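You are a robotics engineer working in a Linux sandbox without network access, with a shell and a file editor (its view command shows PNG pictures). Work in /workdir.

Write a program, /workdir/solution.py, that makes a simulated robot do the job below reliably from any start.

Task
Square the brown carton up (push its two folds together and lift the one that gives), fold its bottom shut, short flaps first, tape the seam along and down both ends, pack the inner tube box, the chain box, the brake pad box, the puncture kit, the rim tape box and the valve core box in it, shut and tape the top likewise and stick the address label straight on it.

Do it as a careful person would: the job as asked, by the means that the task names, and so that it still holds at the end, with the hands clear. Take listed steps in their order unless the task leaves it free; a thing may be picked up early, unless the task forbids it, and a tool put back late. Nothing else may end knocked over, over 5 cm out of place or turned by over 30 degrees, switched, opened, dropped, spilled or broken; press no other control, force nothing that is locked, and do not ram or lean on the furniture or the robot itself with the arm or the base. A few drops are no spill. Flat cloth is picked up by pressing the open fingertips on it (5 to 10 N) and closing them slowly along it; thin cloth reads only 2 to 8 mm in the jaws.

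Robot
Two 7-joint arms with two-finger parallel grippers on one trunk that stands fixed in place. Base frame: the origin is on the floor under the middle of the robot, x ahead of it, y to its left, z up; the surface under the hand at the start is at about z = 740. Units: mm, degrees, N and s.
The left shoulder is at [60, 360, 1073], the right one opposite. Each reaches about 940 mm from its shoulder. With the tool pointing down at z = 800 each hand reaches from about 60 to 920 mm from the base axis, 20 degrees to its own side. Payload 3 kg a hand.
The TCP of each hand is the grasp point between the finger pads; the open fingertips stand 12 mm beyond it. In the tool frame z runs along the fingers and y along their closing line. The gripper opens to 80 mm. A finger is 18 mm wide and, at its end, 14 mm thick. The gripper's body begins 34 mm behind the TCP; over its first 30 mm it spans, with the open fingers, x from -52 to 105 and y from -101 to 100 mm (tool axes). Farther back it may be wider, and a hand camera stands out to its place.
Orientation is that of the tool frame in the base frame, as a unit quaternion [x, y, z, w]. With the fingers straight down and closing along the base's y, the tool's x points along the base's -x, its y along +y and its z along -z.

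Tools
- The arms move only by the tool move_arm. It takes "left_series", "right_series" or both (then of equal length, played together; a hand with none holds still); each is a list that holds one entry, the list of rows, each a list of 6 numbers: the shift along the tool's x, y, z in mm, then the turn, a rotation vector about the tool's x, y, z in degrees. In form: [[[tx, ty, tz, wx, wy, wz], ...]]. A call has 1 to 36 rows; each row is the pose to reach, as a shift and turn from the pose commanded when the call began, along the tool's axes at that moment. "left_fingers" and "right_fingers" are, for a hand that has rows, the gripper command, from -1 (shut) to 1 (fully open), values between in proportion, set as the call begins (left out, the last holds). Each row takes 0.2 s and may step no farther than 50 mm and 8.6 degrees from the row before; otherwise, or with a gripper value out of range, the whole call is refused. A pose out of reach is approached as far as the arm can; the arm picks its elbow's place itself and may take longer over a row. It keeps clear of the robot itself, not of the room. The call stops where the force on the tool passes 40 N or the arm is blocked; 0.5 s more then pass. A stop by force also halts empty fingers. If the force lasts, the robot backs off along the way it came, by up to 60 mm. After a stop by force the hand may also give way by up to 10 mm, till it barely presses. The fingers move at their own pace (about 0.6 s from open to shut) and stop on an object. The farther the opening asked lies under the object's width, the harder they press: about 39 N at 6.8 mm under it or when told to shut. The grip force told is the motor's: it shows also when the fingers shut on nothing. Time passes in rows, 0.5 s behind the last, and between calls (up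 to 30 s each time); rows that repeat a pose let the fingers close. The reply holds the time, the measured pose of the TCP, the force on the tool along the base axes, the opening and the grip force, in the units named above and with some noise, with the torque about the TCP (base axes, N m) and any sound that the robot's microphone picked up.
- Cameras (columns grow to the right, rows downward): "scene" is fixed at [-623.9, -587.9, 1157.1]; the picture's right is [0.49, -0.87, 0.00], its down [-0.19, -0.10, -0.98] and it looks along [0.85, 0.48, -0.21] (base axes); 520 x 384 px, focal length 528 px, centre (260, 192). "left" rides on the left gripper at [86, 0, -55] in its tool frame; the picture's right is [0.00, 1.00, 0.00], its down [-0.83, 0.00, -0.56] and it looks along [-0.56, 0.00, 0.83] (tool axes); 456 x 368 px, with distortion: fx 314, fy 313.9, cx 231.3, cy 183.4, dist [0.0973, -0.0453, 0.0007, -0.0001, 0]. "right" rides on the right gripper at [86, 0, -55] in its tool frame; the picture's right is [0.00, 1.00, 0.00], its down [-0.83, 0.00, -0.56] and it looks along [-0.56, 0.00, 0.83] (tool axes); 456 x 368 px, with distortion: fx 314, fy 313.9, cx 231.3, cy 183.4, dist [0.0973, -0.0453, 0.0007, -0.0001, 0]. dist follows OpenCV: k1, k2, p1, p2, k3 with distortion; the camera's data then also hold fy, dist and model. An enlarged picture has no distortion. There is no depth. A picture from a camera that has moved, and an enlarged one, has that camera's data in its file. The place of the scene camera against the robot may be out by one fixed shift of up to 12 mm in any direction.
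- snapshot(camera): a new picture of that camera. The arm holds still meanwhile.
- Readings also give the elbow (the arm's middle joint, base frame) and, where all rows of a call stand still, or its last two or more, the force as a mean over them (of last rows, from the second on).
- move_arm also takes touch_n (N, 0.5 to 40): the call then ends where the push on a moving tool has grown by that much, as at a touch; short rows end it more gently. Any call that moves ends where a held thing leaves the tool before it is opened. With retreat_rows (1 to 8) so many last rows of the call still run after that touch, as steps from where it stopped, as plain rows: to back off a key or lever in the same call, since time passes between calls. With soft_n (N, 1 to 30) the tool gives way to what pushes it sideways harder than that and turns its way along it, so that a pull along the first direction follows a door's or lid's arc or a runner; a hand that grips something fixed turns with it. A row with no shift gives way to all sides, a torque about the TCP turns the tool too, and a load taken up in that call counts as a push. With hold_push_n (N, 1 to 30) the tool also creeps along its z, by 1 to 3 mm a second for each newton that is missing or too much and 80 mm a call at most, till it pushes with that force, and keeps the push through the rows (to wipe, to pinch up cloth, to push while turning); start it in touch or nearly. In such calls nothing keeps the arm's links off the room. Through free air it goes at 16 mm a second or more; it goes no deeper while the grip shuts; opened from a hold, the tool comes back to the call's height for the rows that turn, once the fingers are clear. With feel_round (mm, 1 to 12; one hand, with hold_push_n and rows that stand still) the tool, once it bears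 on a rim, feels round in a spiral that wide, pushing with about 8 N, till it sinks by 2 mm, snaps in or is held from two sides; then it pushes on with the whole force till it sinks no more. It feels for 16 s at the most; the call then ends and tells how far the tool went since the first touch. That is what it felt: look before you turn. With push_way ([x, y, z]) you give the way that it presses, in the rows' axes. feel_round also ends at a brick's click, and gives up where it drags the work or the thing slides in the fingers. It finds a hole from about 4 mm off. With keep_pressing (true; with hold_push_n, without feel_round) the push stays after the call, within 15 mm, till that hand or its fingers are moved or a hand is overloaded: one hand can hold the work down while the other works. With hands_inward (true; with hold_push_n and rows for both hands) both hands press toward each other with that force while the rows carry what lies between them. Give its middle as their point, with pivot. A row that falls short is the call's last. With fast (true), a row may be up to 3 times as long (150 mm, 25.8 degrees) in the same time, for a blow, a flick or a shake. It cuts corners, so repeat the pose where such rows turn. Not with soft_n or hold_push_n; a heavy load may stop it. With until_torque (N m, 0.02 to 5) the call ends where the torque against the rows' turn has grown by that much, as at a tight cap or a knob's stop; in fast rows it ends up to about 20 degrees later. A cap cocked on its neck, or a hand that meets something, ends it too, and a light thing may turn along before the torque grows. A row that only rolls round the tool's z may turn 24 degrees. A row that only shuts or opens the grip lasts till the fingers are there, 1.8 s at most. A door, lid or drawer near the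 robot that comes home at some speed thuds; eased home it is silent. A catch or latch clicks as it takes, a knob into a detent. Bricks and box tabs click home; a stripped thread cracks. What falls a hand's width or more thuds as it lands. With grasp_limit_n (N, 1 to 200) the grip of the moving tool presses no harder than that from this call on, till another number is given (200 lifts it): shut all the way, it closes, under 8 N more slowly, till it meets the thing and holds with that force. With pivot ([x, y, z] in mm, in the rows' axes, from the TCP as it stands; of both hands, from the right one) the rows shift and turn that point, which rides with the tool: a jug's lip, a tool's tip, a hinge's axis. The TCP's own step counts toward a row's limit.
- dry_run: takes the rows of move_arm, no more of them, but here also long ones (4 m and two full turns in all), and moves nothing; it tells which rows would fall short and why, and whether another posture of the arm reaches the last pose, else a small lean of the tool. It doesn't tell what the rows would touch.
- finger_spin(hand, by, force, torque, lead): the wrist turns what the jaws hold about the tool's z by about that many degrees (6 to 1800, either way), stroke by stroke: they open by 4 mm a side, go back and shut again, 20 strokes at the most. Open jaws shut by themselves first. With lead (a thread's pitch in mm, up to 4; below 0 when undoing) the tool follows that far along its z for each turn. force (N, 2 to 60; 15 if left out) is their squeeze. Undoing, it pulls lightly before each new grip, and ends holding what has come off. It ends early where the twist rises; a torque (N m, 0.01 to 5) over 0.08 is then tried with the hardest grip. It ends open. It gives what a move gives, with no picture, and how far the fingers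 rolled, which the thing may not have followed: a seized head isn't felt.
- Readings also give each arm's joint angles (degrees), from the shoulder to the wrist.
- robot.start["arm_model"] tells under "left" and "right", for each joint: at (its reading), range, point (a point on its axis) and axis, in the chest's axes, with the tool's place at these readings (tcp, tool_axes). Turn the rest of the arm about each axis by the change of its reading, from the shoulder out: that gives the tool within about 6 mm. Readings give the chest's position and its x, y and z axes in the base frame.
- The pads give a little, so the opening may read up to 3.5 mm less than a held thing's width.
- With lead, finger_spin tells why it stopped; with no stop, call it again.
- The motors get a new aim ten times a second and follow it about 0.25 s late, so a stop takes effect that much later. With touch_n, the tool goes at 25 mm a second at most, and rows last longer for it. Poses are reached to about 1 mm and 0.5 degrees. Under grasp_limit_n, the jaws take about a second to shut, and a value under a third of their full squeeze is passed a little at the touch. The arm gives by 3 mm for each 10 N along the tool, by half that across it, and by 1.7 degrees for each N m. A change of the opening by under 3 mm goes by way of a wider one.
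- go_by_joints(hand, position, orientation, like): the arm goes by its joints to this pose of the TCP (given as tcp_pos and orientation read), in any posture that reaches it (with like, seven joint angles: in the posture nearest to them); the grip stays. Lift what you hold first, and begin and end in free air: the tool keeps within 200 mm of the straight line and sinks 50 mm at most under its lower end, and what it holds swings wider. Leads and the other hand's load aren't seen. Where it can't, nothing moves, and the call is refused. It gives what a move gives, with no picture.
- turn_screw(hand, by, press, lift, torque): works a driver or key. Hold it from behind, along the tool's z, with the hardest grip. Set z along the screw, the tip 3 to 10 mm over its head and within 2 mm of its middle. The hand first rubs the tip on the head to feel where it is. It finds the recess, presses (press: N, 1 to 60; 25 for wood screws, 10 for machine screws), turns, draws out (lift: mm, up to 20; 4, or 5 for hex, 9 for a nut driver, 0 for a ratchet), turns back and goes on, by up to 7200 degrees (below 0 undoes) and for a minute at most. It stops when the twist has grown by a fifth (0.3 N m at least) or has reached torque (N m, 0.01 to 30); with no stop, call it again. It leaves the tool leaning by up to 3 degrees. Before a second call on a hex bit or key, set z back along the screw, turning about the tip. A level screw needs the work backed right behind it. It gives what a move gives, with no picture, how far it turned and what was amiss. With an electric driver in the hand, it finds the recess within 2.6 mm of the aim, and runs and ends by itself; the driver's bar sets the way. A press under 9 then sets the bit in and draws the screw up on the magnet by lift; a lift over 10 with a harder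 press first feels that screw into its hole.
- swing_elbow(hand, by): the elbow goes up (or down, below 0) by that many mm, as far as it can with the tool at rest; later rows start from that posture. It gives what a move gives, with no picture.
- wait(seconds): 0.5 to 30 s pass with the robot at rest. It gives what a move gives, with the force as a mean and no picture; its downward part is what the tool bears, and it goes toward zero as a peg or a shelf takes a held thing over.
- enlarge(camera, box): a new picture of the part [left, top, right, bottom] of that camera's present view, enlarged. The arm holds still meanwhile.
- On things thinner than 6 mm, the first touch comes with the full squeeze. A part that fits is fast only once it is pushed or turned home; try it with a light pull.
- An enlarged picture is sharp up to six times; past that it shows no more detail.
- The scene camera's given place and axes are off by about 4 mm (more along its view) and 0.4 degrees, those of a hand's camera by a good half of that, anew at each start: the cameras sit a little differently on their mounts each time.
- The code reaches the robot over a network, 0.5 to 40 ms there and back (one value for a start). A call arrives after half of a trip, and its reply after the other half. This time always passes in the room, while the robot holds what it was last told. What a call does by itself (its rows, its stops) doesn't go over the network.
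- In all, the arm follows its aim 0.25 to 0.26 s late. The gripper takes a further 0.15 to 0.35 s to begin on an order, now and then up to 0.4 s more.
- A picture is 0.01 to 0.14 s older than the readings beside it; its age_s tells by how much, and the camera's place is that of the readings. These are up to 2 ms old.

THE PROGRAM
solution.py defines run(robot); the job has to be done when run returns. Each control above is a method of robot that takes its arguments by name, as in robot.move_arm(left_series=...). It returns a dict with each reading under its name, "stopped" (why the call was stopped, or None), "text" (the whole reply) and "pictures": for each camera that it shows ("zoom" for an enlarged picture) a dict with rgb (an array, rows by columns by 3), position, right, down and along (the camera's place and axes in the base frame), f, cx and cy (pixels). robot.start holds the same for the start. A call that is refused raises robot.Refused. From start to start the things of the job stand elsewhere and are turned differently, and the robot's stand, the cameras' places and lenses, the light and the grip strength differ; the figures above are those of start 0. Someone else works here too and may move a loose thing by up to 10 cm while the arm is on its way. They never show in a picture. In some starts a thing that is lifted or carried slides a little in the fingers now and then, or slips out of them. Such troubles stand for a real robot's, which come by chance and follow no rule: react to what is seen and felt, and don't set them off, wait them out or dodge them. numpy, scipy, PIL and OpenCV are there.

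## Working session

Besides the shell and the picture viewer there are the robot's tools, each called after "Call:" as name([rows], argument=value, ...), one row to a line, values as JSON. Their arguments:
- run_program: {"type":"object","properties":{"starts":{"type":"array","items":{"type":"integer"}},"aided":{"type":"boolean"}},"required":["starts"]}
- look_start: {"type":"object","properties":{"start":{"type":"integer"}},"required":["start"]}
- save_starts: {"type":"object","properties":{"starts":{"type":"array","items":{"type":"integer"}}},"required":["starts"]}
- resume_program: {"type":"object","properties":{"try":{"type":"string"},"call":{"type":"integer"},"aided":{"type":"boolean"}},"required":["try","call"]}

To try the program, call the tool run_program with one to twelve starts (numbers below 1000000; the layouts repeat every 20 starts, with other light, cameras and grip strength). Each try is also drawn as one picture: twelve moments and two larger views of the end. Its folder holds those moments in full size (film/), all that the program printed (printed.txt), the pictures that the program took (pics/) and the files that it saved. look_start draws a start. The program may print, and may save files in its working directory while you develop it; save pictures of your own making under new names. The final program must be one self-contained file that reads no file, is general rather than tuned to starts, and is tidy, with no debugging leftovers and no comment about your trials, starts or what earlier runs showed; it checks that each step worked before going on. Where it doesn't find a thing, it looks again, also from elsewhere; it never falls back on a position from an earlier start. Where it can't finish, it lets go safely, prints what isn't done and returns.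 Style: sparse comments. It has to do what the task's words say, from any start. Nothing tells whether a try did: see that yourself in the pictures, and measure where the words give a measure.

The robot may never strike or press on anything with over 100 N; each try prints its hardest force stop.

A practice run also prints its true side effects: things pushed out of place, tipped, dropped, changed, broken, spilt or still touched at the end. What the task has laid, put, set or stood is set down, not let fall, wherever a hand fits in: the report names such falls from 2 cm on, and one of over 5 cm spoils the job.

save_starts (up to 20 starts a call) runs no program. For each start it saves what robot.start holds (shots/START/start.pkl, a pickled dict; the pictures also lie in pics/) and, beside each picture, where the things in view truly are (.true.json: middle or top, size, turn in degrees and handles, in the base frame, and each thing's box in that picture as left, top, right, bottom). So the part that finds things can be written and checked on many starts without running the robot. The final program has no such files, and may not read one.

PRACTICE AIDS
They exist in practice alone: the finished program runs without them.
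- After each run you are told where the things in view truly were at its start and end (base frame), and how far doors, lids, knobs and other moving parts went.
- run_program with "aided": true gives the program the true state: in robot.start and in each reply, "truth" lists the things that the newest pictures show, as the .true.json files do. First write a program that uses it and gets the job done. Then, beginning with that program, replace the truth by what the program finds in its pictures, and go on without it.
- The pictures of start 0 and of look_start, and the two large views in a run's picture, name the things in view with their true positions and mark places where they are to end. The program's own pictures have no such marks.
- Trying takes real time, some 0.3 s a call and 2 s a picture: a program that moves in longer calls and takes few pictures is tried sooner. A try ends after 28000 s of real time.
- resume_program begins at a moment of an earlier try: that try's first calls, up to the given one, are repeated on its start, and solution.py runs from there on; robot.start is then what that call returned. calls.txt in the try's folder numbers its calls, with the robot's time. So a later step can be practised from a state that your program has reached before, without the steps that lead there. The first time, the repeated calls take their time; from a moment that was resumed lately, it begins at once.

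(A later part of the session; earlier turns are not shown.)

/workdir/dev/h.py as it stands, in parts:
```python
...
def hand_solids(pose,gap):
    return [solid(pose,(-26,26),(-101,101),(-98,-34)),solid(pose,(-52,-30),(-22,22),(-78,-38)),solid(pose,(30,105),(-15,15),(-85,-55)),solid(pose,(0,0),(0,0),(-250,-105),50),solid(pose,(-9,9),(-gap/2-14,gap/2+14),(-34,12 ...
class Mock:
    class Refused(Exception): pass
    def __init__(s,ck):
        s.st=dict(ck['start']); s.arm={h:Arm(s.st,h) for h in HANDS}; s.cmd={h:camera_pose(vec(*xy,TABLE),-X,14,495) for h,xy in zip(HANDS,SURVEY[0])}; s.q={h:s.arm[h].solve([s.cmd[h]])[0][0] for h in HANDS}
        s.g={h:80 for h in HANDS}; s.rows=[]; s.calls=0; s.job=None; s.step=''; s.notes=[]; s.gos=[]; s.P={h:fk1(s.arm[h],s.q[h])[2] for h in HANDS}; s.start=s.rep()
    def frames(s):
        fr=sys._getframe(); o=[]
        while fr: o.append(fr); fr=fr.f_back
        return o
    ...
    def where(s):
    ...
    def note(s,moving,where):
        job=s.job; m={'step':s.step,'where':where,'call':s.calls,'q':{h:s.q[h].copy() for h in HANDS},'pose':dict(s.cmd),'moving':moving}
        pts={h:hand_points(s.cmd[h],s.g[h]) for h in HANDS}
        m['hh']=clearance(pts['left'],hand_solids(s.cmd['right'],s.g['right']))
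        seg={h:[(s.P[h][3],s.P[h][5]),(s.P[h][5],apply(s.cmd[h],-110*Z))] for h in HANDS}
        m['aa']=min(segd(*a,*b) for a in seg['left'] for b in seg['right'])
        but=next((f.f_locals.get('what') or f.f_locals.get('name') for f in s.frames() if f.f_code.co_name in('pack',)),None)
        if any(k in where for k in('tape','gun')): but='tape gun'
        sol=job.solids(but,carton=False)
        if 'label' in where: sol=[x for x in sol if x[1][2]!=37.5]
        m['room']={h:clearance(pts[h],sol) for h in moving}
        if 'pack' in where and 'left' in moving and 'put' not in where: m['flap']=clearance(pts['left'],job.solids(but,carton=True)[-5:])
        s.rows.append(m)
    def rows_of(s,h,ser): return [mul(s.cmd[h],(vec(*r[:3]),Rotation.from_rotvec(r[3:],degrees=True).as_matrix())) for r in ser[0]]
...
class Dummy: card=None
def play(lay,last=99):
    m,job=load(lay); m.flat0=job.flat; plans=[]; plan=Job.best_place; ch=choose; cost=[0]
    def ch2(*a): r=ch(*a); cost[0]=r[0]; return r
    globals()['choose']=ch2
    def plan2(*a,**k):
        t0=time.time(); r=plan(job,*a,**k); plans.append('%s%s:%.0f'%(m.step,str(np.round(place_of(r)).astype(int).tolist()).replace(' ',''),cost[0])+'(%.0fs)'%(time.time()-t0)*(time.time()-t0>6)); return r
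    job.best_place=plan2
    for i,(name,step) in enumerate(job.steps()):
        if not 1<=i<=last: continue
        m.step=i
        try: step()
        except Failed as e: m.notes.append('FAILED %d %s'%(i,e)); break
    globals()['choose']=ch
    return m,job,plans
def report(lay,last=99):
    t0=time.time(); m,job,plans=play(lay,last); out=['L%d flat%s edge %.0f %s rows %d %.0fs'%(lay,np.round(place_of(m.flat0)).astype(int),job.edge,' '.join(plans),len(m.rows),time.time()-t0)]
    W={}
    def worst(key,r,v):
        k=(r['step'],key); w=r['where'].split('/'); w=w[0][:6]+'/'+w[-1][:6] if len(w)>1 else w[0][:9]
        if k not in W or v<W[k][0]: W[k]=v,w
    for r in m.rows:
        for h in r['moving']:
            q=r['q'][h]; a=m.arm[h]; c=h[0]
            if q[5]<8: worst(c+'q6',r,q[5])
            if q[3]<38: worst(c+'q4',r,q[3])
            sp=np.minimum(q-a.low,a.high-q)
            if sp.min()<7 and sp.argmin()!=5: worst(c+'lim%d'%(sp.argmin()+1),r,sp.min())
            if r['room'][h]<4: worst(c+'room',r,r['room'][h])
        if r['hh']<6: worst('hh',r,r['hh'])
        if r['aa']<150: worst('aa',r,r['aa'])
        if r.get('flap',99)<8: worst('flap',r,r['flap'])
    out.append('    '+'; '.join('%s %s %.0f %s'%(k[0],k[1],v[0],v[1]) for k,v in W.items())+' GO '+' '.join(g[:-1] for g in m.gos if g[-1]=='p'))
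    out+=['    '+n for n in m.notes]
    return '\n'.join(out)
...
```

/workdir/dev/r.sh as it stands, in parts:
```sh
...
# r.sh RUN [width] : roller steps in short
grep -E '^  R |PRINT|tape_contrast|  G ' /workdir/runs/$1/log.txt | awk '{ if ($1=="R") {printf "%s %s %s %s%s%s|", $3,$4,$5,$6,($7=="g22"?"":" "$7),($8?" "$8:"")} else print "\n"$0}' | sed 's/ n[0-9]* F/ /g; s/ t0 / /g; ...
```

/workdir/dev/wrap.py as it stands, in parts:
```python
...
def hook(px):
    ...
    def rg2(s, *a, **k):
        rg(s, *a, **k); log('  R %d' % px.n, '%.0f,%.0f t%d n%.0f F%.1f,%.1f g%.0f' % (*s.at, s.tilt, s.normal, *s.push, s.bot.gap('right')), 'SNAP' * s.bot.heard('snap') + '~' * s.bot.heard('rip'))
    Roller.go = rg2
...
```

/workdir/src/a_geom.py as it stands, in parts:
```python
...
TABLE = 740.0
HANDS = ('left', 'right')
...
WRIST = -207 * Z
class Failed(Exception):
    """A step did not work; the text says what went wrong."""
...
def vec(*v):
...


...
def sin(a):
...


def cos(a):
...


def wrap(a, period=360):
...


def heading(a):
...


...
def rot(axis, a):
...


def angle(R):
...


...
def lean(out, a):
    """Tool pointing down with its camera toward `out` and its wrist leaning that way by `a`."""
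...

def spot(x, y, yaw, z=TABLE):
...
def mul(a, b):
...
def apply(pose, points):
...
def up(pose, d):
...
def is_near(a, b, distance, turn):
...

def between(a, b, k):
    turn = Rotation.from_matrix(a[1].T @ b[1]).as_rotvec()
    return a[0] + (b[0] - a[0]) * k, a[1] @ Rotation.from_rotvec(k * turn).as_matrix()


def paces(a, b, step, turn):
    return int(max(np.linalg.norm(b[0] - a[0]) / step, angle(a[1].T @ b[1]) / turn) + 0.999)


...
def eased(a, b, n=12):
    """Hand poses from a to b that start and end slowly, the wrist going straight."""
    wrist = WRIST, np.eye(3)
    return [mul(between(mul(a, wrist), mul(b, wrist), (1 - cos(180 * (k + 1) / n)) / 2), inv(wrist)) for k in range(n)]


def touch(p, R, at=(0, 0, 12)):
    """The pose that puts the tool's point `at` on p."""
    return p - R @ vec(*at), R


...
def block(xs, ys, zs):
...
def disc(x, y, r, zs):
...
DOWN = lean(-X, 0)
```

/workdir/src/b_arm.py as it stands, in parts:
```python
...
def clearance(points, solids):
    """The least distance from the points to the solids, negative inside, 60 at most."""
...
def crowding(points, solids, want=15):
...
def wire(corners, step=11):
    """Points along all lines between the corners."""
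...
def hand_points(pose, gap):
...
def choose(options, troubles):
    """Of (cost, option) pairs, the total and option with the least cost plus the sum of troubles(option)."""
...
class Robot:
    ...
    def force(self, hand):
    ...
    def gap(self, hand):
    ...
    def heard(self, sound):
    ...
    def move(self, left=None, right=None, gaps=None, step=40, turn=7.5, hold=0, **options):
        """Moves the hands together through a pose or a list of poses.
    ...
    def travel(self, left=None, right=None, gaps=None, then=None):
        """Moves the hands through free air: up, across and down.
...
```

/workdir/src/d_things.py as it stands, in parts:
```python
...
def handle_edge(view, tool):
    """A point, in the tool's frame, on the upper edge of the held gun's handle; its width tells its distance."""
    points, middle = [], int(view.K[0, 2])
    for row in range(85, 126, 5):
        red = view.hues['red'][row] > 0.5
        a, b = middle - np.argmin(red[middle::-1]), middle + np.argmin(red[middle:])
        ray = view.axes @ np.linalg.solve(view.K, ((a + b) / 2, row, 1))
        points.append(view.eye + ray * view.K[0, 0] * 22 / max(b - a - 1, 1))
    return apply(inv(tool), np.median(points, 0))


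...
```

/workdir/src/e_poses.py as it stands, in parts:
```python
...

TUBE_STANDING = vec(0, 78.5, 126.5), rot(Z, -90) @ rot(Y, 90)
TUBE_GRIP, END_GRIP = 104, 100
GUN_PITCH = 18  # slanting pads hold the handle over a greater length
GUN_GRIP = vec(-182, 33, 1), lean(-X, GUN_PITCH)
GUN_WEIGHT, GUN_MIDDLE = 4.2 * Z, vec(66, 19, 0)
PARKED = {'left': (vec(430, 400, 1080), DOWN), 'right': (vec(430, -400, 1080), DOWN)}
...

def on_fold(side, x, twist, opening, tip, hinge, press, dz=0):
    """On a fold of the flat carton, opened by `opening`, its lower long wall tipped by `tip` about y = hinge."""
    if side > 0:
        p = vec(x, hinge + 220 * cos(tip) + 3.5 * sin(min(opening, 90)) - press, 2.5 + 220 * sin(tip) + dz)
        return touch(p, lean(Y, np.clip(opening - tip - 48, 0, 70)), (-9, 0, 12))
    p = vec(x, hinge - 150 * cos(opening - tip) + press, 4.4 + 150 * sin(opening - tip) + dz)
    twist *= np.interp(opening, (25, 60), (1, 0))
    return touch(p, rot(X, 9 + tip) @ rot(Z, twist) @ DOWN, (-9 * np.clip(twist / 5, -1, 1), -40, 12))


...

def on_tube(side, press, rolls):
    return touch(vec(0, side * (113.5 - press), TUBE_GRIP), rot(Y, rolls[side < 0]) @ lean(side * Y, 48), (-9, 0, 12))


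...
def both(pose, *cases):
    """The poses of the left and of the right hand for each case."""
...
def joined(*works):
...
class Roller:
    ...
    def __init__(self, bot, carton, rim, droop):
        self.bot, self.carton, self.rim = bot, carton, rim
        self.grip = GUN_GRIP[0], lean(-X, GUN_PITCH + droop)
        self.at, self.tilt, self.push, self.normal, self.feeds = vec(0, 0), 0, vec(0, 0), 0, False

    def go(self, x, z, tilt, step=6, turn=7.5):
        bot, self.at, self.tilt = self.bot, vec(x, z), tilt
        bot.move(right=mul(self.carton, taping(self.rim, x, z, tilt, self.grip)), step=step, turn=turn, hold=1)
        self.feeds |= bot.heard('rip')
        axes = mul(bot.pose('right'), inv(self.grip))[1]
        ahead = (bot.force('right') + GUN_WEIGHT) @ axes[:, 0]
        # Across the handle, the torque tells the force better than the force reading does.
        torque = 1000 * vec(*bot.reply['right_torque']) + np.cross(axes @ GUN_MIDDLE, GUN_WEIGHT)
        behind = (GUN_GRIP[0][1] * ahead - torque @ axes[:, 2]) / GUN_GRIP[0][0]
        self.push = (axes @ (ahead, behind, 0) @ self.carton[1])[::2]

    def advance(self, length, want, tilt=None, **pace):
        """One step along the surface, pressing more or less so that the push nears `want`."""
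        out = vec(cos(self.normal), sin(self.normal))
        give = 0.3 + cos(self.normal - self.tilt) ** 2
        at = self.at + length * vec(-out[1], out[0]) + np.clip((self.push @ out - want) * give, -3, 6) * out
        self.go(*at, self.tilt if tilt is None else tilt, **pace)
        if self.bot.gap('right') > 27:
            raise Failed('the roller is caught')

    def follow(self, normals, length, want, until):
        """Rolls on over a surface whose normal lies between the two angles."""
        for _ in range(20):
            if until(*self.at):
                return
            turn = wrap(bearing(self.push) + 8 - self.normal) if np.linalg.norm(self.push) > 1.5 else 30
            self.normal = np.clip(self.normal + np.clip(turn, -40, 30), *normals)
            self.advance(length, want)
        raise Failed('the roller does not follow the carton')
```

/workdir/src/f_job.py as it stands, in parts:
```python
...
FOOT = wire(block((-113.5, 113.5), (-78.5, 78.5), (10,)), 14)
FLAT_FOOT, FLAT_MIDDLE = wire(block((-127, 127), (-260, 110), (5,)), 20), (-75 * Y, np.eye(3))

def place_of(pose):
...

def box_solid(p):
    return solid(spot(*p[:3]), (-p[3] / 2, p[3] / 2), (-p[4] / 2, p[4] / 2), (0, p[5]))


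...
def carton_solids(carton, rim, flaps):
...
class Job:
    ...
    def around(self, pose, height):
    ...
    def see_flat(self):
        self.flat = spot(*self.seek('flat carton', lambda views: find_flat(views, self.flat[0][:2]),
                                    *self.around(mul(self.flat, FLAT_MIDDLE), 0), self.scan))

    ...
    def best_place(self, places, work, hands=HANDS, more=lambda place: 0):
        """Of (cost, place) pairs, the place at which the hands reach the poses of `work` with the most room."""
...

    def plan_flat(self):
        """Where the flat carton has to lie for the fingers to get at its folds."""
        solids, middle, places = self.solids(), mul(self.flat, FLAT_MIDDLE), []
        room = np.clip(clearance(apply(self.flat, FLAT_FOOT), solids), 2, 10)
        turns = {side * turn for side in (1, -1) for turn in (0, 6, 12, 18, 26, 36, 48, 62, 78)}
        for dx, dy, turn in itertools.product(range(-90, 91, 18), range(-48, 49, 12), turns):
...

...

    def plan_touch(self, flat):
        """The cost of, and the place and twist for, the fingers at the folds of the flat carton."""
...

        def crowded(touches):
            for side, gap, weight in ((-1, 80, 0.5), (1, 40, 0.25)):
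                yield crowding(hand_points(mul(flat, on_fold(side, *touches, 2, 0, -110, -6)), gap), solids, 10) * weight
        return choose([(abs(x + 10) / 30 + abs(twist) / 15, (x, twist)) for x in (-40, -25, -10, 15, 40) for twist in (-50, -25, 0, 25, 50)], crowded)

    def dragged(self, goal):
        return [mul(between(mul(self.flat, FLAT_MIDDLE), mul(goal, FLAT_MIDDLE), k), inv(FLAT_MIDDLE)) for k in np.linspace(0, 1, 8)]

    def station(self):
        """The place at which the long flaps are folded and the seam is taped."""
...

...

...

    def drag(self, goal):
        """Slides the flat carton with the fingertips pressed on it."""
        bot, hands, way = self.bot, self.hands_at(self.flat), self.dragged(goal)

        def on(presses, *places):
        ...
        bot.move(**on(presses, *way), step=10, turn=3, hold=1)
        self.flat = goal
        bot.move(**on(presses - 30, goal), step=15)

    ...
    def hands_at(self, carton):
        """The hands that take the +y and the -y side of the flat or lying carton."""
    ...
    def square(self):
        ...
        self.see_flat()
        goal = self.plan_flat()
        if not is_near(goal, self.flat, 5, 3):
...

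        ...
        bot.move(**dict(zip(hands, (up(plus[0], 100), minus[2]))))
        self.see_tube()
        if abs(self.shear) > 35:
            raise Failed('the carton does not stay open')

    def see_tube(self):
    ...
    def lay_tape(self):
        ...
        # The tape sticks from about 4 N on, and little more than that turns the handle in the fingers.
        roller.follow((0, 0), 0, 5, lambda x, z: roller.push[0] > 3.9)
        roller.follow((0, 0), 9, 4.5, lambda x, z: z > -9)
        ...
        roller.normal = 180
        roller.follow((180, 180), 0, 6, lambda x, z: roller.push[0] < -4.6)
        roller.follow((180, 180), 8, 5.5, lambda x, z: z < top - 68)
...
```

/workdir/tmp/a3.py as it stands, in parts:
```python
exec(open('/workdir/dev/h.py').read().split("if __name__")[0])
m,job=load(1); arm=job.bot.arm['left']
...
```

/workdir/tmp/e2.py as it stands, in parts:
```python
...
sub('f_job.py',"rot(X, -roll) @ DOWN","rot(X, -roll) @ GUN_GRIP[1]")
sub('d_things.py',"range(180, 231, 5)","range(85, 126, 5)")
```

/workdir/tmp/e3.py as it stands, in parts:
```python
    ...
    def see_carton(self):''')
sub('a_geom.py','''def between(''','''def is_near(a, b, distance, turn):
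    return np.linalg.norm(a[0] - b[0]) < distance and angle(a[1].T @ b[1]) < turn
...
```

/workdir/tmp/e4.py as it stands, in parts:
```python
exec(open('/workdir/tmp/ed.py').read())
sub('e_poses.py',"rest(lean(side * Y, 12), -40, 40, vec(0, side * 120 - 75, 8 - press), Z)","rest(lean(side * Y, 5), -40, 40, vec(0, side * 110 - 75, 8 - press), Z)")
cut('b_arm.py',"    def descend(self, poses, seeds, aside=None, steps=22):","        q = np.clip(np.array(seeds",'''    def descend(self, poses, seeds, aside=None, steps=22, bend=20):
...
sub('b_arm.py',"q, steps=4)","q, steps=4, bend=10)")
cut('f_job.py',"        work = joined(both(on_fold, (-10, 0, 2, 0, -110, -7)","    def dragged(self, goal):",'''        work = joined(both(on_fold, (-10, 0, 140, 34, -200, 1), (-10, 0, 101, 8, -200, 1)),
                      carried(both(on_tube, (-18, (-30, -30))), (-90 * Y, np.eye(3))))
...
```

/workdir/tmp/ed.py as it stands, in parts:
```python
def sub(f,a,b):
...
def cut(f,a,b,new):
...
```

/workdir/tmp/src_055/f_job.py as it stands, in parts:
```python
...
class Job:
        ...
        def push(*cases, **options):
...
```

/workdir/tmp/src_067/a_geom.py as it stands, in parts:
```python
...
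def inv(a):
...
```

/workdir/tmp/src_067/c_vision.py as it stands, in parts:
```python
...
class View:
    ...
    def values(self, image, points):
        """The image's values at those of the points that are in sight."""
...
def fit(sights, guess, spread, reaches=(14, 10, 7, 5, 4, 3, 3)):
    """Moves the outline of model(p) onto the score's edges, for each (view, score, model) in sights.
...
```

```bash
cd /workdir; cat > tmp/e5.py <<'EOF'
exec(open('/workdir/tmp/ed.py').read())
cut('e_poses.py',"def on_fold(","def on_tube(",'''def on_fold(side, x, twist, opening, tip, press, dz=0):
    """On a fold of the flat carton, opened by `opening`, its lower long wall tipped up by `tip`."""
    if side > 0:
        p = CREASE + (x, 220 * cos(tip) + 3.5 * sin(min(opening, 90)) - press, 2.5 + 220 * sin(tip) + dz)
        return touch(p, lean(Y, np.clip(opening - tip - 48, 0, 70)), (-9, 0, 12))
    p = CREASE + (x, press - 150 * cos(opening - tip), 4.4 + 150 * sin(opening - tip) + dz)
    twist *= np.interp(opening, (25, 60), (1, 0))
    return touch(p, rot(X, 9 + tip) @ rot(Z, twist) @ DOWN, (-9 * np.clip(twist / 5, -1, 1), -40, 12))


def underside(opening, tip):
    """Points on the two lower walls of the opening carton."""
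    folds = 220 * vec(0, cos(tip), sin(tip)), 150 * vec(0, -cos(opening - tip), sin(opening - tip))
    return np.array([CREASE + x * X + k * fold for x in np.linspace(-127, 127, 12) for k in np.linspace(0, 1, 10) for fold in folds])


def sliding(flat, tube, opening):
    """The carton's frame while it is opened and slides on its crease to the place `tube`."""
    return between(flat, tube, np.interp(opening, (10, 50, 130), (0, 0.12, 1)), CREASE)


''')
sub('e_poses.py',"TUBE_STANDING =",'''CREASE = -110 * Y  # the edge on which the carton stays while it is opened
OPENING = [(a, np.interp(a, (35, 60, 80, 100, 130), (0, 17, 28, 35, 42)), np.interp(a, (8, 20, 60, 90), (7, 3.5, 2, 1)))
           for a in (4, 6, 8, 11, 14, 17, *range(20, 131, 5), 134)]
LOWERING = [(140, 36, 1), (130, 30, 1), (120, 23, 1), (110, 15, 1), (101, 8, 1)]
TUBE_STANDING =''')
cut('a_geom.py',"def between(","def paces(",'''def between(a, b, k, about=(0, 0, 0)):
    """The pose at the share k of the way from a to b; its point `about` goes straight."""
    turn = Rotation.from_matrix(a[1].T @ b[1]).as_rotvec()
    return touch((1 - k) * apply(a, about) + k * apply(b, about), a[1] @ Rotation.from_rotvec(k * turn).as_matrix(), about)


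''')
cut('a_geom.py',"    wrist = WRIST, np.eye(3)","def touch(",'''    return [between(a, b, (1 - cos(180 * (k + 1) / n)) / 2, WRIST) for k in range(n)]


''')
sub('f_job.py',"FLAT_FOOT, FLAT_MIDDLE = wire(block((-127, 127), (-260, 110), (5,)), 20), (-75 * Y, np.eye(3))","FLAT_MIDDLE = -75 * Y")
sub('f_job.py',"*self.around(mul(self.flat, FLAT_MIDDLE), 0)","*self.around((apply(self.flat, FLAT_MIDDLE), None), 0)")
cut('f_job.py',"    def plan_flat(self):","    def plan_touch(self, flat):",'''    def plan_drag(self):
        """The way along which to slide the flat carton so that the fingers get at its folds."""
        flat, solids, foot = self.flat, self.solids(), underside(0, 0)
        room = min(clearance(apply(flat, foot), solids), 10)

        def way(goal):
            return [between(flat, goal, k, FLAT_MIDDLE) for k in np.linspace(0, 1, 6)]

        def troubles(goal):
            yield max(0, self.edge + 30 - apply(goal, block((0,), (-260, 110), (0,)))[:, 0].min()) / 3
            yield from (max(0, room - clearance(apply(place, foot), solids)) ** 2 for place in way(goal)[::-1])
            yield self.plan_touch(goal)[0]
        moves = itertools.product(range(-60, 61, 20), range(-48, 49, 12), range(-18, 19, 6))
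        return way(choose([(4 * any((dx, dy, turn)) + np.hypot(dx, dy) / 25 + abs(turn) / 15,
                            touch(apply(flat, FLAT_MIDDLE) + (dx, dy, 0), rot(Z, turn) @ flat[1], FLAT_MIDDLE))
                           for dx, dy, turn in moves], troubles)[1])

    def plan_tube(self, touches):
        """Where the carton is to lie once it is squared."""
        flat, solids, foot = self.flat, self.solids(), underside(90, 0)
        places = [mul(flat, spot(dx, dy, turn, 0)) for dx in range(-150, 151, 25) for dy in range(-175, -24, 25) for turn in range(-63, 64, 9)]
        places = [(np.linalg.norm(place[0] - apply(flat, -80 * Y)) / 60 + angle(place[1].T @ flat[1]) / 25 + crowding(apply(place, foot), solids)
                   + max(0, self.edge + 70 - place[0][0]) / 3, place) for place in places]
        work = joined(both(on_fold, (*touches, *LOWERING[0]), (*touches, *LOWERING[-1])), both(on_tube, (-18, (-30, -30))))
        passing = [(a, np.vstack([underside(a, tip), *(hand_points(on_fold(side, *touches, a, tip, 0), 50 - 30 * side) for side in (1, -1))]))
                   for a, tip, _ in OPENING[10::3]]
        return self.best_place(places, work, self.hands_at(flat),
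                               lambda place: max(crowding(apply(sliding(flat, place, a), points), solids, 8) for a, points in passing))

''')
sub('f_job.py',"on_fold(side, *touches, 2, 0, -110, -6)","on_fold(side, *touches, 2, 0, -6)")
cut('f_job.py',"    def dragged(self, goal):","    def station(self):","")
sub('f_job.py',"    def drag(self, goal):","    def drag(self, way):")
sub('f_job.py',"bot, hands, way = self.bot, self.hands_at(self.flat), self.dragged(goal)","bot, hands = self.bot, self.hands_at(self.flat)")
sub('f_job.py',"        self.flat = goal\n        bot.move(**on(presses - 30, goal), step=15)","        self.flat = way[-1]\n        bot.move(**on(presses - 30, self.flat), step=15)")
cut('f_job.py',"        goal = self.plan_flat()","        self.see_tube()\n        if abs(self.shear) > 35:",'''        way = self.plan_drag()
        if not is_near(way[-1], self.flat, 5, 3):
            self.drag(way)
            self.see_flat()
        bot, flat, hands = self.bot, self.flat, self.hands_at(self.flat)
        touches = self.plan_touch(flat)[1]
        tube = self.plan_tube(touches)

        def folds(*cases, slid=0):
            return {hand: [mul(sliding(flat, tube, case[0] + 90 * slid), on_fold(side, *touches, *case)) for case in cases]
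                    for hand, side in zip(hands, (1, -1))}
        opening, lowering = folds(*OPENING), folds(*LOWERING, slid=1)
        # Coming from over the carton, the fingers can't land on something that lies beside a fold.
        bot.travel(**{hand: poses[0] for hand, poses in folds((2, 0, 12, 60)).items()}, gaps=dict(zip(hands, (40, 80))),
                   then={hand: opening[hand][::3] + lowering[hand] for hand in hands})
        seen, share = fit([(v, v.card, flat_model) for v in map(bot.look, HANDS)], place_of(flat), (15, 15, 10))
        if share < 0.3 or np.linalg.norm(seen[:2] - flat[0][:2]) > 12:
            raise Failed('the flat carton has been moved')
        bot.move(**folds((2, 0, 12, 14), (2, 0, -7, 14), (2, 0, -7, 8)), step=12)
        bot.move(**folds((2, 0, -7)), step=4, hold=1)
        bot.move(**folds((2, 0, 7)), step=2, hold=2)
        if min(side * bot.force(hand) @ flat[1][:, 1] for hand, side in zip(hands, (1, -1))) < 4:
            raise Failed('the fingers do not bear on the two folds')
        self.tube, bot.above = tube, TABLE + 190
        bot.move(**opening, step=10, hold=2)
        bot.move(**lowering, step=10, hold=2)
        plus, minus = folds((92, 5, -10), (92, 5, -12, 8), (92, 5, -70, 50), slid=1).values()
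        bot.move(**dict(zip(hands, (plus[0], minus[1]))), step=4)
        bot.move(**dict(zip(hands, (up(plus[0], 100), minus[2]))))
''')
EOF
python3 tmp/e5.py; sed -i "s/plans=\[\]; plan=Job.best_place;/plans=[]; pd=job.plan_drag\n    def pd2(): t0=time.time(); r=pd(); plans.append('drag%s:%.0f(%.0fs)'%(np.round(place_of(r[-1])-place_of(job.flat)).astype(int),cost[0],time.time()-t0)); return r\n    job.plan_drag=pd2; plan=Job.best_place;/" dev/h.py; time python3 dev/h.py last=2 2>&1 | cut -c1-300
```

```text
L0 flat[388 145   8] edge 297 drag[-17 -24 -18]:7(5s) 1[453,6,-1]:2 2[468,66,96]:1 rows 280 15s
    1 rlim1 0 square/travel GO 1l 1r 1l 1r
L1 flat[500 -12  16] edge 298 drag[ -5  27 -12]:8(4s) 1[505,-110,4]:1 2[534,-88,96]:0 rows 250 14s
     GO 1l
L2 flat[421  99   0] edge 246 drag[0 0 0]:0(0s) 1[421,24,0]:6 2[424,22,96]:0 rows 221 8s
    1 rq6 2 square; 1 lq6 4 square; 2 llim4 3 stand_/travel; 2 lq6 -4 stand_/travel GO 1l 2l
L3 flat[480 198   3] edge 346 drag[-52 -24  -6]:7(4s) 1[472,71,-3]:1 2[450,132,80]:1 rows 261 13s
    1 lq6 2 square; 1 rq6 4 square; 1 lroom 3 square GO 
L4 flat[404 205   8] edge 248 drag[0 0 0]:2(0s) 1[445,84,8]:4 2[468,132,96]:1 rows 216 10s
    1 llim4 2 square/travel; 1 lq6 -0 square; 2 llim4 5 stand_/prepar GO 1l 2l
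L5 flat[618  45 -95] edge 296 drag[-26 -23 -18]:6(4s) 1[454,80,-104]:2 2[446,88,80]:0 rows 311 12s
    1 aa 138 square; 2 rlim7 7 stand_/travel; 2 rq6 6 stand_up GO 
L6 flat[521  51   0] edge 346 drag[-12 -12  -6]:7(3s) 1[496,-86,-6]:1 2[538,-44,96]:1 rows 259 12s
    1 rq6 8 square GO 
L7 flat[522  50   0] edge 344 drag[0 0 0]:0(0s) 1[522,-25,-9]:0 2[514,-22,96]:0 rows 216 8s
     GO 
L8 flat[574 199   0] edge 396 drag[0 0 0]:0(0s) 1[574,99,0]:0 2[566,110,96]:0 rows 212 8s
    2 rlim7 6 stand_/clamp GO 
L9 flat[547  36   2] edge 344 drag[-28  11   6]:5(1s) 1[535,-77,8]:1 2[514,-44,72]:0 rows 261 10s
     GO 1l
L10 flat[518  91   3] edge 348 drag[-12  24  -6]:8(4s) 1[500,15,-3]:0 2[518,44,96]:0 rows 255 13s
     GO 
L11 flat[533  91   5] edge 394 drag[0 0 0]:0(0s) 1[542,-8,5]:0 2[542,0,72]:0 rows 217 7s
     GO 
L12 flat[392  32  14] edge 250 drag[ 23  14 -18]:6(2s) 1[432,-81,-4]:2 2[446,-66,96]:0 rows 267 12s
    1 lq6 4 square/drag; 1 rq6 3 square; 2 rlim4 0 stand_/travel; 2 rq6 2 stand_/travel GO 2r
L13 flat[529 168  20] edge 302 drag[0 0 0]:2(0s) 1[555,98,-7]:1 2[556,88,96]:0 rows 214 8s
     GO 
L14 flat[422 -18  13] edge 296 drag[-40  12   0]:7(8s) 1[488,-135,4]:2 2[490,-66,96]:1 rows 253 17s
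    1 lq6 -13 square; 1 rq6 7 square/drag GO 
L15 flat[426  28  12] edge 298 drag[-60  12   0]:7(4s) 1[471,-91,-6]:2 2[490,-66,96]:0 rows 278 15s
    1 rq6 5 square; 2 rlim7 6 stand_/clamp GO 1l 1l
L16 flat[614  19  -3] edge 441 drag[ 0 24  0]:6(6s) 1[609,-82,-3]:1 2[633,-44,96]:0 rows 254 14s
     GO 
L17 flat[494 112  -3] edge 298 drag[0 0 0]:0(0s) 1[489,37,-3]:0 2[512,44,96]:0 rows 215 10s
     GO 
L18 flat[604 204  11] edge 394 drag[-22  -8  18]:6(1s) 1[606,152,29]:1 2[608,154,88]:0 rows 255 9s
     GO 
L19 flat[465  -9  16] edge 294 drag[-7 -3  6]:7(2s) 1[472,-113,-5]:2 2[490,-88,96]:0 rows 261 12s
     GO 
real	1m56.903s
user	3m34.780s
sys	0m1.286s
```

```bash
cd /workdir; cat > tmp/e6.py <<'EOF'
exec(open('/workdir/tmp/ed.py').read())
sub('f_job.py',"+ angle(place[1].T @ flat[1]) / 25 + crowding(apply(place, foot), solids)","+ angle(place[1].T @ flat[1]) / 40 + askew(place) / 12\n                   + crowding(apply(place, foot), solids)")
sub('f_job.py',"            yield self.plan_touch(goal)[0]\n","            yield self.plan_touch(goal)[0] + askew(goal) / 12\n")
sub('f_job.py',"def box_solid(p):","def askew(flat):\n    return abs(wrap(place_of(flat)[2], 180))\n\n\ndef box_solid(p):")
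EOF
python3 tmp/e6.py; python3 - <<'EOF'
s=open('/workdir/dev/h.py').read()
s=s.replace("        s.rows.append(m)","""        if 'right' in job.held and 'right' in moving and 'put/' not in where+'/' and 'take_gun' not in where:
            gp=apply(mul(s.cmd['right'],inv(GUN_GRIP)),GUNP); m['gun']=clearance(gp,sol+hand_solids(s.cmd['left'],s.g['left'])+([] if where.endswith('/go') else carton_solids(job.carton,job.rim,[90]*4)))
            m['gunz']=gp[:,2].min()-TABLE
        s.rows.append(m)""")
s=s.replace("class Mock:","GUNP=np.vstack([disc(0,0,13,(-28,0,28)),disc(-105,57,52,(-28,0,28)),wire(block((-294,-60),(19,41),(-13,13)),20)])\nclass Mock:")
s=s.replace("        if r['aa']<150","        if r.get('gun',99)<10: worst('gun',r,r['gun'])\n        if r['aa']<150")
s=s.replace("if q[5]<8:","if q[5]<3:")
open('/workdir/dev/h.py','w').write(s)
EOF
time python3 dev/h.py > tmp/h1.txt 2>&1; cut -c1-400 tmp/h1.txt
```

```text
L0 flat[388 145   8] edge 297 drag[-17 -24 -18]:8(6s) 1[453,6,-1]:2 2[468,66,96]:1 4[512,110,18]:4 7[512,110,78]:0 7[424,22,90]:11 17[490,154,18]:5 rows 2407 54s
    1 rlim1 0 square/travel; 6 rlim4 6 tape/go; 6 rq6 2 tape/put_gu; 8 llim4 4 splay/travel; 19 rq6 2 tape/put_gu GO 1l 1r 1l 1r 6r 14l 19r
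L1 flat[500 -12  16] edge 298 drag[ -5  27 -12]:8(5s) 1[505,-110,4]:1 2[534,-88,96]:0 4[534,-22,30]:10 7[512,-22,78]:0 7[490,-132,90]:8 17[556,0,18]:19 rows 2337 53s
    6 rq6 -15 tape/put; 19 rlim4 3 tape/go; 19 rq6 -15 tape/put GO 1l 17r
L2 flat[421  99   0] edge 246 drag[0 0 0]:1(0s) 1[421,24,0]:6 2[424,22,96]:0 4[446,154,18]:5 7[446,154,78]:0 7[380,-22,90]:61(8s) 17[490,88,18]:12 rows 2367 50s
    1 rq6 2 square; 2 llim4 3 stand_/travel; 2 lq6 -4 stand_/travel; 6 rlim4 4 tape/put_gu; 6 rq6 -13 tape/put; 6 rroom 3 tape/put; 8 llim4 6 splay/travel; 14 llim4 3 pack/travel; 17 rq6 1 to_sta/carry; 17 rlim1 0 to_sta/travel; 19 rlim4 3 tape/go; 19 rq6 -14 tape/put; 19 rroom 3 tape/put GO 1l 2l 16l 16r 19r
L3 flat[480 198   3] edge 346 drag[-52 -24  -6]:7(6s) 1[472,71,-3]:1 2[450,132,80]:1 4[494,132,18]:3 7[494,132,78]:0 7[472,66,102]:10 17[494,154,18]:4 rows 2371 51s
    1 lq6 2 square; 1 lroom 3 square; 8 llim4 6 splay/travel GO 
L4 flat[404 205   8] edge 248 drag[0 0 0]:2(0s) 1[445,84,8]:4 2[468,132,96]:1 4[446,154,18]:4 7[446,154,78]:0 7[380,44,90]:35 17[490,176,18]:5 rows 2355 48s
    1 llim4 2 square/travel; 1 lq6 -0 square; 2 llim4 5 stand_/prepar; 6 rlim4 7 tape/go; 6 rq6 -6 tape/put_gu; 8 llim4 4 splay/travel; 9 flap 7 pack/travel; 19 rq6 -1 tape/put_gu GO 1l 2l 6r 16l 19r
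L5 flat[618  45 -95] edge 296 drag[-26 -23 -18]:12(8s) 1[431,90,-122]:9 rows 238 17s
    1 aa 99 square; 2 llim4 0 stand_/travel GO 
    SHORT stand_up/make_room/travel left [302.5 169.5 944.5] q[-13 -82  76 174  90  67 -43]
    SHORT stand_up/make_room/travel left [302.5 169.5 944.5] q[ 91 -78 -72 174 -90  67  59]
    FAILED 2 the left hand fell short of a pose
L6 flat[521  51   0] edge 346 drag[0 0 0]:7(4s) 1[471,-74,0]:1 2[516,-22,96]:1 4[560,-44,24]:10 7[538,-44,78]:0 7[450,-88,90]:5 17[516,88,18]:10 rows 2340 51s
    1 lroom 3 square; 6 gun -4 tape/lay_ta; 6 rlim4 5 tape/go; 6 rq6 -11 tape/put; 6 rroom 4 tape/put; 17 rlim1 6 to_sta/travel; 19 rlim4 5 tape/go; 19 rq6 -11 tape/put; 19 rroom 4 tape/put GO 
L7 flat[522  50   0] edge 344 drag[0 0 0]:1(0s) 1[497,-50,0]:1 2[514,-22,96]:0 4[514,110,18]:5 7[514,88,102]:0 7[470,-88,90]:8 17[536,66,18]:12 rows 2354 48s
    6 rlim4 7 tape/go; 6 rq6 -11 tape/put; 19 rlim4 6 tape/go; 19 rq6 -11 tape/put GO 
L8 flat[574 199   0] edge 396 drag[0 0 0]:1(0s) 1[574,99,0]:0 2[566,110,96]:0 4[522,110,18]:9 7[522,110,78]:0 7[500,66,102]:3 rows 946 25s
    2 rlim7 6 stand_/clamp; 6 rroom 4 tape/put; 8 rq4 27 splay/travel GO 
    SHORT splay/start_at/travel right [625.4  92.7 959.8] q[  31   67   16   27   -2  110 -152]
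    REFUSED splay/start_at/travel/go
    FAILED 8 no posture
L9 flat[547  36   2] edge 344 drag[ 0 12  0]:6(3s) 1[549,-52,2]:0 2[514,-44,72]:0 4[558,-44,24]:10 7[558,-44,78]:0 7[492,-88,90]:2 17[514,66,18]:13 rows 2375 47s
    6 rlim4 5 tape/go; 6 rq6 2 tape/put_gu; 6 rroom 3 tape/put; 17 rlim1 0 to_sta/travel; 19 rq6 -26 tape/go; 19 rlim2 0 tape/go; 19 rroom 3 tape/put GO 6r 6r 19r
    SHORT tape/lay_tape/go right [263.6 -16.4 968.7] q[-62  99  85 174  39 -26 -11]
L10 flat[518  91   3] edge 348 drag[-12  24  -6]:8(5s) 1[500,15,-3]:1 2[518,44,96]:0 4[518,110,18]:5 7[518,110,78]:0 7[518,-22,90]:4 17[518,110,18]:7 rows 2357 50s
    6 rlim4 7 tape/go; 6 rq6 -7 tape/put; 19 rq6 -33 tape/go; 19 rlim2 0 tape/go GO 19r
L11 flat[533  91   5] edge 394 drag[0 0 0]:0(0s) 1[542,-8,5]:1 2[542,0,72]:0 4[542,66,18]:8 7[542,66,78]:0 7[476,-44,90]:3 17[542,88,18]:9 rows 2332 43s
    6 rlim4 5 tape/go; 6 rroom 2 tape/put; 19 rroom 2 tape/put GO 
L12 flat[392  32  14] edge 250 drag[ -4  14 -12]:6(3s) 1[468,-102,-7]:3 2[490,-88,96]:0 4[556,-88,24]:18 7[578,-110,102]:1 7[380,-88,90]:37(6s) 17[512,22,24]:27 rows 2135 50s
    1 lq6 2 square; 1 rq6 3 square; 2 rq6 3 stand_/travel; 2 rlim4 5 stand_/travel; 6 rlim4 0 tape/travel; 6 rq6 3 tape/travel; 6 rlim7 0 tape/pick; 6 gun -24 tape/lay_ta; 6 hh -5 tape/lay_ta; 8 rlim4 6 splay/sweep; 14 llim4 7 pack/travel; 17 rq6 -2 to_sta/carry; 17 rlim1 0 to_sta/travel; 19 rlim4 0 tape/travel; 19 rq6 -28 tape/pick; 19 rlim3 0 tape/put_gu; 19 rlim1 0 tape/put_gu GO 2r 6r 6r 16r 1
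    SHORT tape/put_gun_back right [ 394.5 -307.   809.4] q[-164   -7  163  156 -117    2  116]
    FAILED 19 the right hand fell short of a pose
L13 flat[529 168  20] edge 302 drag[0 0 0]:3(0s) 1[555,98,-7]:1 2[556,88,96]:0 4[490,132,18]:3 7[490,132,78]:0 7[490,22,90]:7 17[512,132,18]:6 rows 2099 48s
     GO 
    REFUSED stick_label/take_label/go
    FAILED 20 no posture
L14 flat[422 -18  13] edge 296 drag[ -4  14 -12]:8(14s) 1[469,-128,1]:1 2[490,-44,96]:1 4[556,-110,24]:22 7[512,-110,78]:0 7[446,-132,78]:9 17[534,22,18]:18 rows 2447 61s
    4 lq4 38 to_sta/travel; 6 hh -3 tape/lay_ta; 6 gun -17 tape/lay_ta; 6 rq6 -19 tape/put_gu; 6 rlim3 1 tape/put_gu; 17 rq6 -0 to_sta/carry; 17 rlim1 0 to_sta/travel; 19 rlim4 0 tape/go; 19 rq6 -22 tape/put GO 1l 6r 16r
L15 flat[426  28  12] edge 298 drag[ -4  14 -12]:7(4s) 1[447,-84,0]:1 2[468,-44,96]:0 4[490,22,36]:13 7[490,22,78]:0 7[402,-66,90]:9 17[468,110,18]:12 rows 2368 52s
    6 gun -8 tape/lay_ta; 6 rlim4 3 tape/put_gu; 6 rq6 -21 tape/put; 17 rq6 -0 to_sta/carry; 17 rlim1 0 to_sta/travel; 19 rlim4 4 tape/put_gu; 19 rq6 -21 tape/put GO 2r 6r 19r
L16 flat[614  19  -3] edge 441 drag[ 0 24  0]:7(9s) 1[609,-82,-3]:1 2[633,-44,96]:0 4[567,-88,24]:12 7[567,-88,78]:0 7[567,-88,90]:0 17[589,-22,18]:20 rows 2380 53s
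    6 rroom 4 tape/put; 19 rroom 4 tape/put GO 
L17 flat[494 112  -3] edge 298 drag[0 0 0]:0(0s) 1[489,37,-3]:0 2[512,44,96]:0 4[468,154,18]:3 7[490,132,102]:0 7[468,-22,90]:13 17[512,110,18]:8 rows 2033 43s
    6 rq6 -15 tape/put; 6 rlim3 6 tape/travel; 12 llim7 0 pack/prepar; 17 rlim1 6 to_sta/travel; 19 rq6 -33 tape/put_gu; 19 rlim5 0 tape/put_gu GO 6r 12l 19r
    SHORT tape/put_gun_back right [ 331.3   -3.6 1071.4] q[-45  57 100 126 164 -33 -85]
    FAILED 19 the right hand fell short of a pose
L18 flat[604 204  11] edge 394 drag[ -4 -11 -12]:6(2s) 1[573,94,-1]:1 2[542,88,72]:0 4[520,110,18]:7 7[520,110,78]:0 7[498,66,102]:8 rows 997 29s
    8 rq4 27 splay/travel GO 2r
    SHORT splay/start_at/travel right [623.4  92.7 959.8] q[  31   68   16   27   -2  111 -152]
    REFUSED splay/start_at/travel/go
    FAILED 8 no posture
L19 flat[465  -9  16] edge 294 drag[-7 -3  6]:8(4s) 1[472,-113,-5]:2 2[490,-88,96]:0 4[512,-88,30]:23 7[490,-88,78]:0 7[424,-132,90]:9 17[556,0,18]:20 rows 2379 50s
    4 rlim4 6 to_sta/set_do; 6 rlim7 5 tape/pick; 6 gun -2 tape/lay_ta; 6 rlim4 6 tape/go; 19 rlim4 3 tape/go; 19 rlim1 0 tape/put_gu; 19 rq6 -2 tape/put_gu; 19 rlim7 4 tape/put GO 6r 7r 17r 19r
real	8m0.922s
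user	14m30.974s
sys	0m1.924s
```

```bash
cd /workdir; cat > tmp/e7.py <<'EOF'
exec(open('/workdir/tmp/ed.py').read())
sub('e_poses.py',"GUN_PITCH = 18","GUN_PITCH = 0")
sub('e_poses.py',"vec(-182, 33, 1)","vec(-177, 33, 1)")
sub('e_poses.py',"vec(66, 19, 0)","vec(61, 19, 0)")
sub('d_things.py',"range(85, 126, 5)","range(180 - 6 * GUN_PITCH, 231 - 6 * GUN_PITCH, 5)")
sub('e_poses.py',"vec(0, 0), 0, vec(0, 0), 0, False\n","vec(0, 0), 0, vec(0, 0), 0, False\n        self.width, self.pried = bot.gap('right'), 0\n")
sub('e_poses.py',"        self.feeds |= bot.heard('rip')\n","        self.feeds |= bot.heard('rip')\n        self.pried = bot.gap('right') - self.width\n")
cut('e_poses.py',"        at = self.at + length * vec(-out[1]","    def follow(",'''        back = max((self.push @ out - want) * give, 5 * (self.pried - 0.7))
        self.go(*self.at + length * vec(-out[1], out[0]) + np.clip(back, -3, 6) * out, self.tilt if tilt is None else tilt, **pace)
        if self.pried > 5:
            raise Failed('the roller is caught')

    def presses(self, force):
        """Whether the roller pushes that hard, or as hard as the grip allows."""
        return self.push @ heading(self.normal)[:2] > force or self.pried > 0.5

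''')
sub('f_job.py',"lambda x, z: roller.push[0] > 3.9)","lambda x, z: roller.presses(3.9))")
sub('f_job.py',"lambda x, z: roller.push[0] < -4.6)","lambda x, z: roller.presses(4.6))")
EOF
python3 tmp/e7.py; sed -i "s/F%.1f,%.1f g%.0f' % (\*s.at, s.tilt, s.normal, \*s.push, s.bot.gap('right'))/F%.1f,%.1f g%.1f' % (*s.at, s.tilt, s.normal, *s.push, s.pried)/" dev/wrap.py; sed -i 's/($7=="g22"?"":" "$7)/($7 ~ \/^g-?0\\.[0-2]$\/?"":" "$7)/' dev/r.sh; cat dev/r.sh; python3 dev/b.py from=067_start28:6 last=6; python3 dev/h.py 8 last=6
```

```text
#!/bin/bash
# r.sh RUN [width] : roller steps in short
grep -E '^  R |PRINT|tape_contrast|  G ' /workdir/runs/$1/log.txt | awk '{ if ($1=="R") {printf "%s %s %s %s%s%s|", $3,$4,$5,$6,($7 ~ /^g-?0\.[0-2]$/?"":" "$7),($8?" "$8:"")} else print "\n"$0}' | sed 's/ n[0-9]* F/ /g; s/ t0 / /g; s/ t56 / /g' | grep -v '^$' | cut -c1-${2:-1700}
try 067_start28 call 75
L8 flat[574 199   0] edge 396 drag[0 0 0]:1(0s) 1[574,99,0]:0 2[566,110,96]:0 4[544,66,18]:3 rows 765 13s
    2 rlim7 6 stand_/clamp; 6 hh -3 tape/lay_ta GO 
```

```bash
cd /workdir; ls; ls src dev; wc -l src/*; head -c 600 solution.py; grep -n "GUN_PITCH" src/*.py
```

```text
dev
pics
runs
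shots
solution.py
src
start0
tmp
dev:
b.py
base.py
e1.py
h.py
kin.py
l.sh
mk.sh
mock.py
mock_more.py
r.sh
s.sh
sq.py
t.py
vis.py
wrap.py
x1.py
x2.py

src:
a_geom.py
b_arm.py
c_vision.py
d_things.py
e_poses.py
f_job.py
z_run.py
  156 src/a_geom.py
  299 src/b_arm.py
  218 src/c_vision.py
  193 src/d_things.py
  187 src/e_poses.py
  735 src/f_job.py
   12 src/z_run.py
 1800 total
"""Squares, packs, tapes and labels a carton with two arms, guided by the hand cameras."""
import contextlib
import functools
import itertools

import cv2
import numpy as np
from scipy.spatial.transform import Rotation

TABLE = 740.0
HANDS = ('left', 'right')
X, Y, Z = np.eye(3)
WRIST = -207 * Z


class Failed(Exception):
    """A step did not work; the text says what went wrong."""


class Short(Failed):
    """An arm does not reach a pose."""


class Dropped(Failed):
    """A thing has slipped out of the fingers."""


# ---------------------------------------------------------------- geometrsrc/d_things.py:148:    for row in range(180 - 6 * GUN_PITCH, 231 - 6 * GUN_PITCH, 5):
src/e_poses.py:12:GUN_PITCH = 0  # slanting pads hold the handle over a greater length
src/e_poses.py:13:GUN_GRIP = vec(-177, 33, 1), lean(-X, GUN_PITCH)
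src/e_poses.py:150:        self.grip = GUN_GRIP[0], lean(-X, GUN_PITCH + droop)
```

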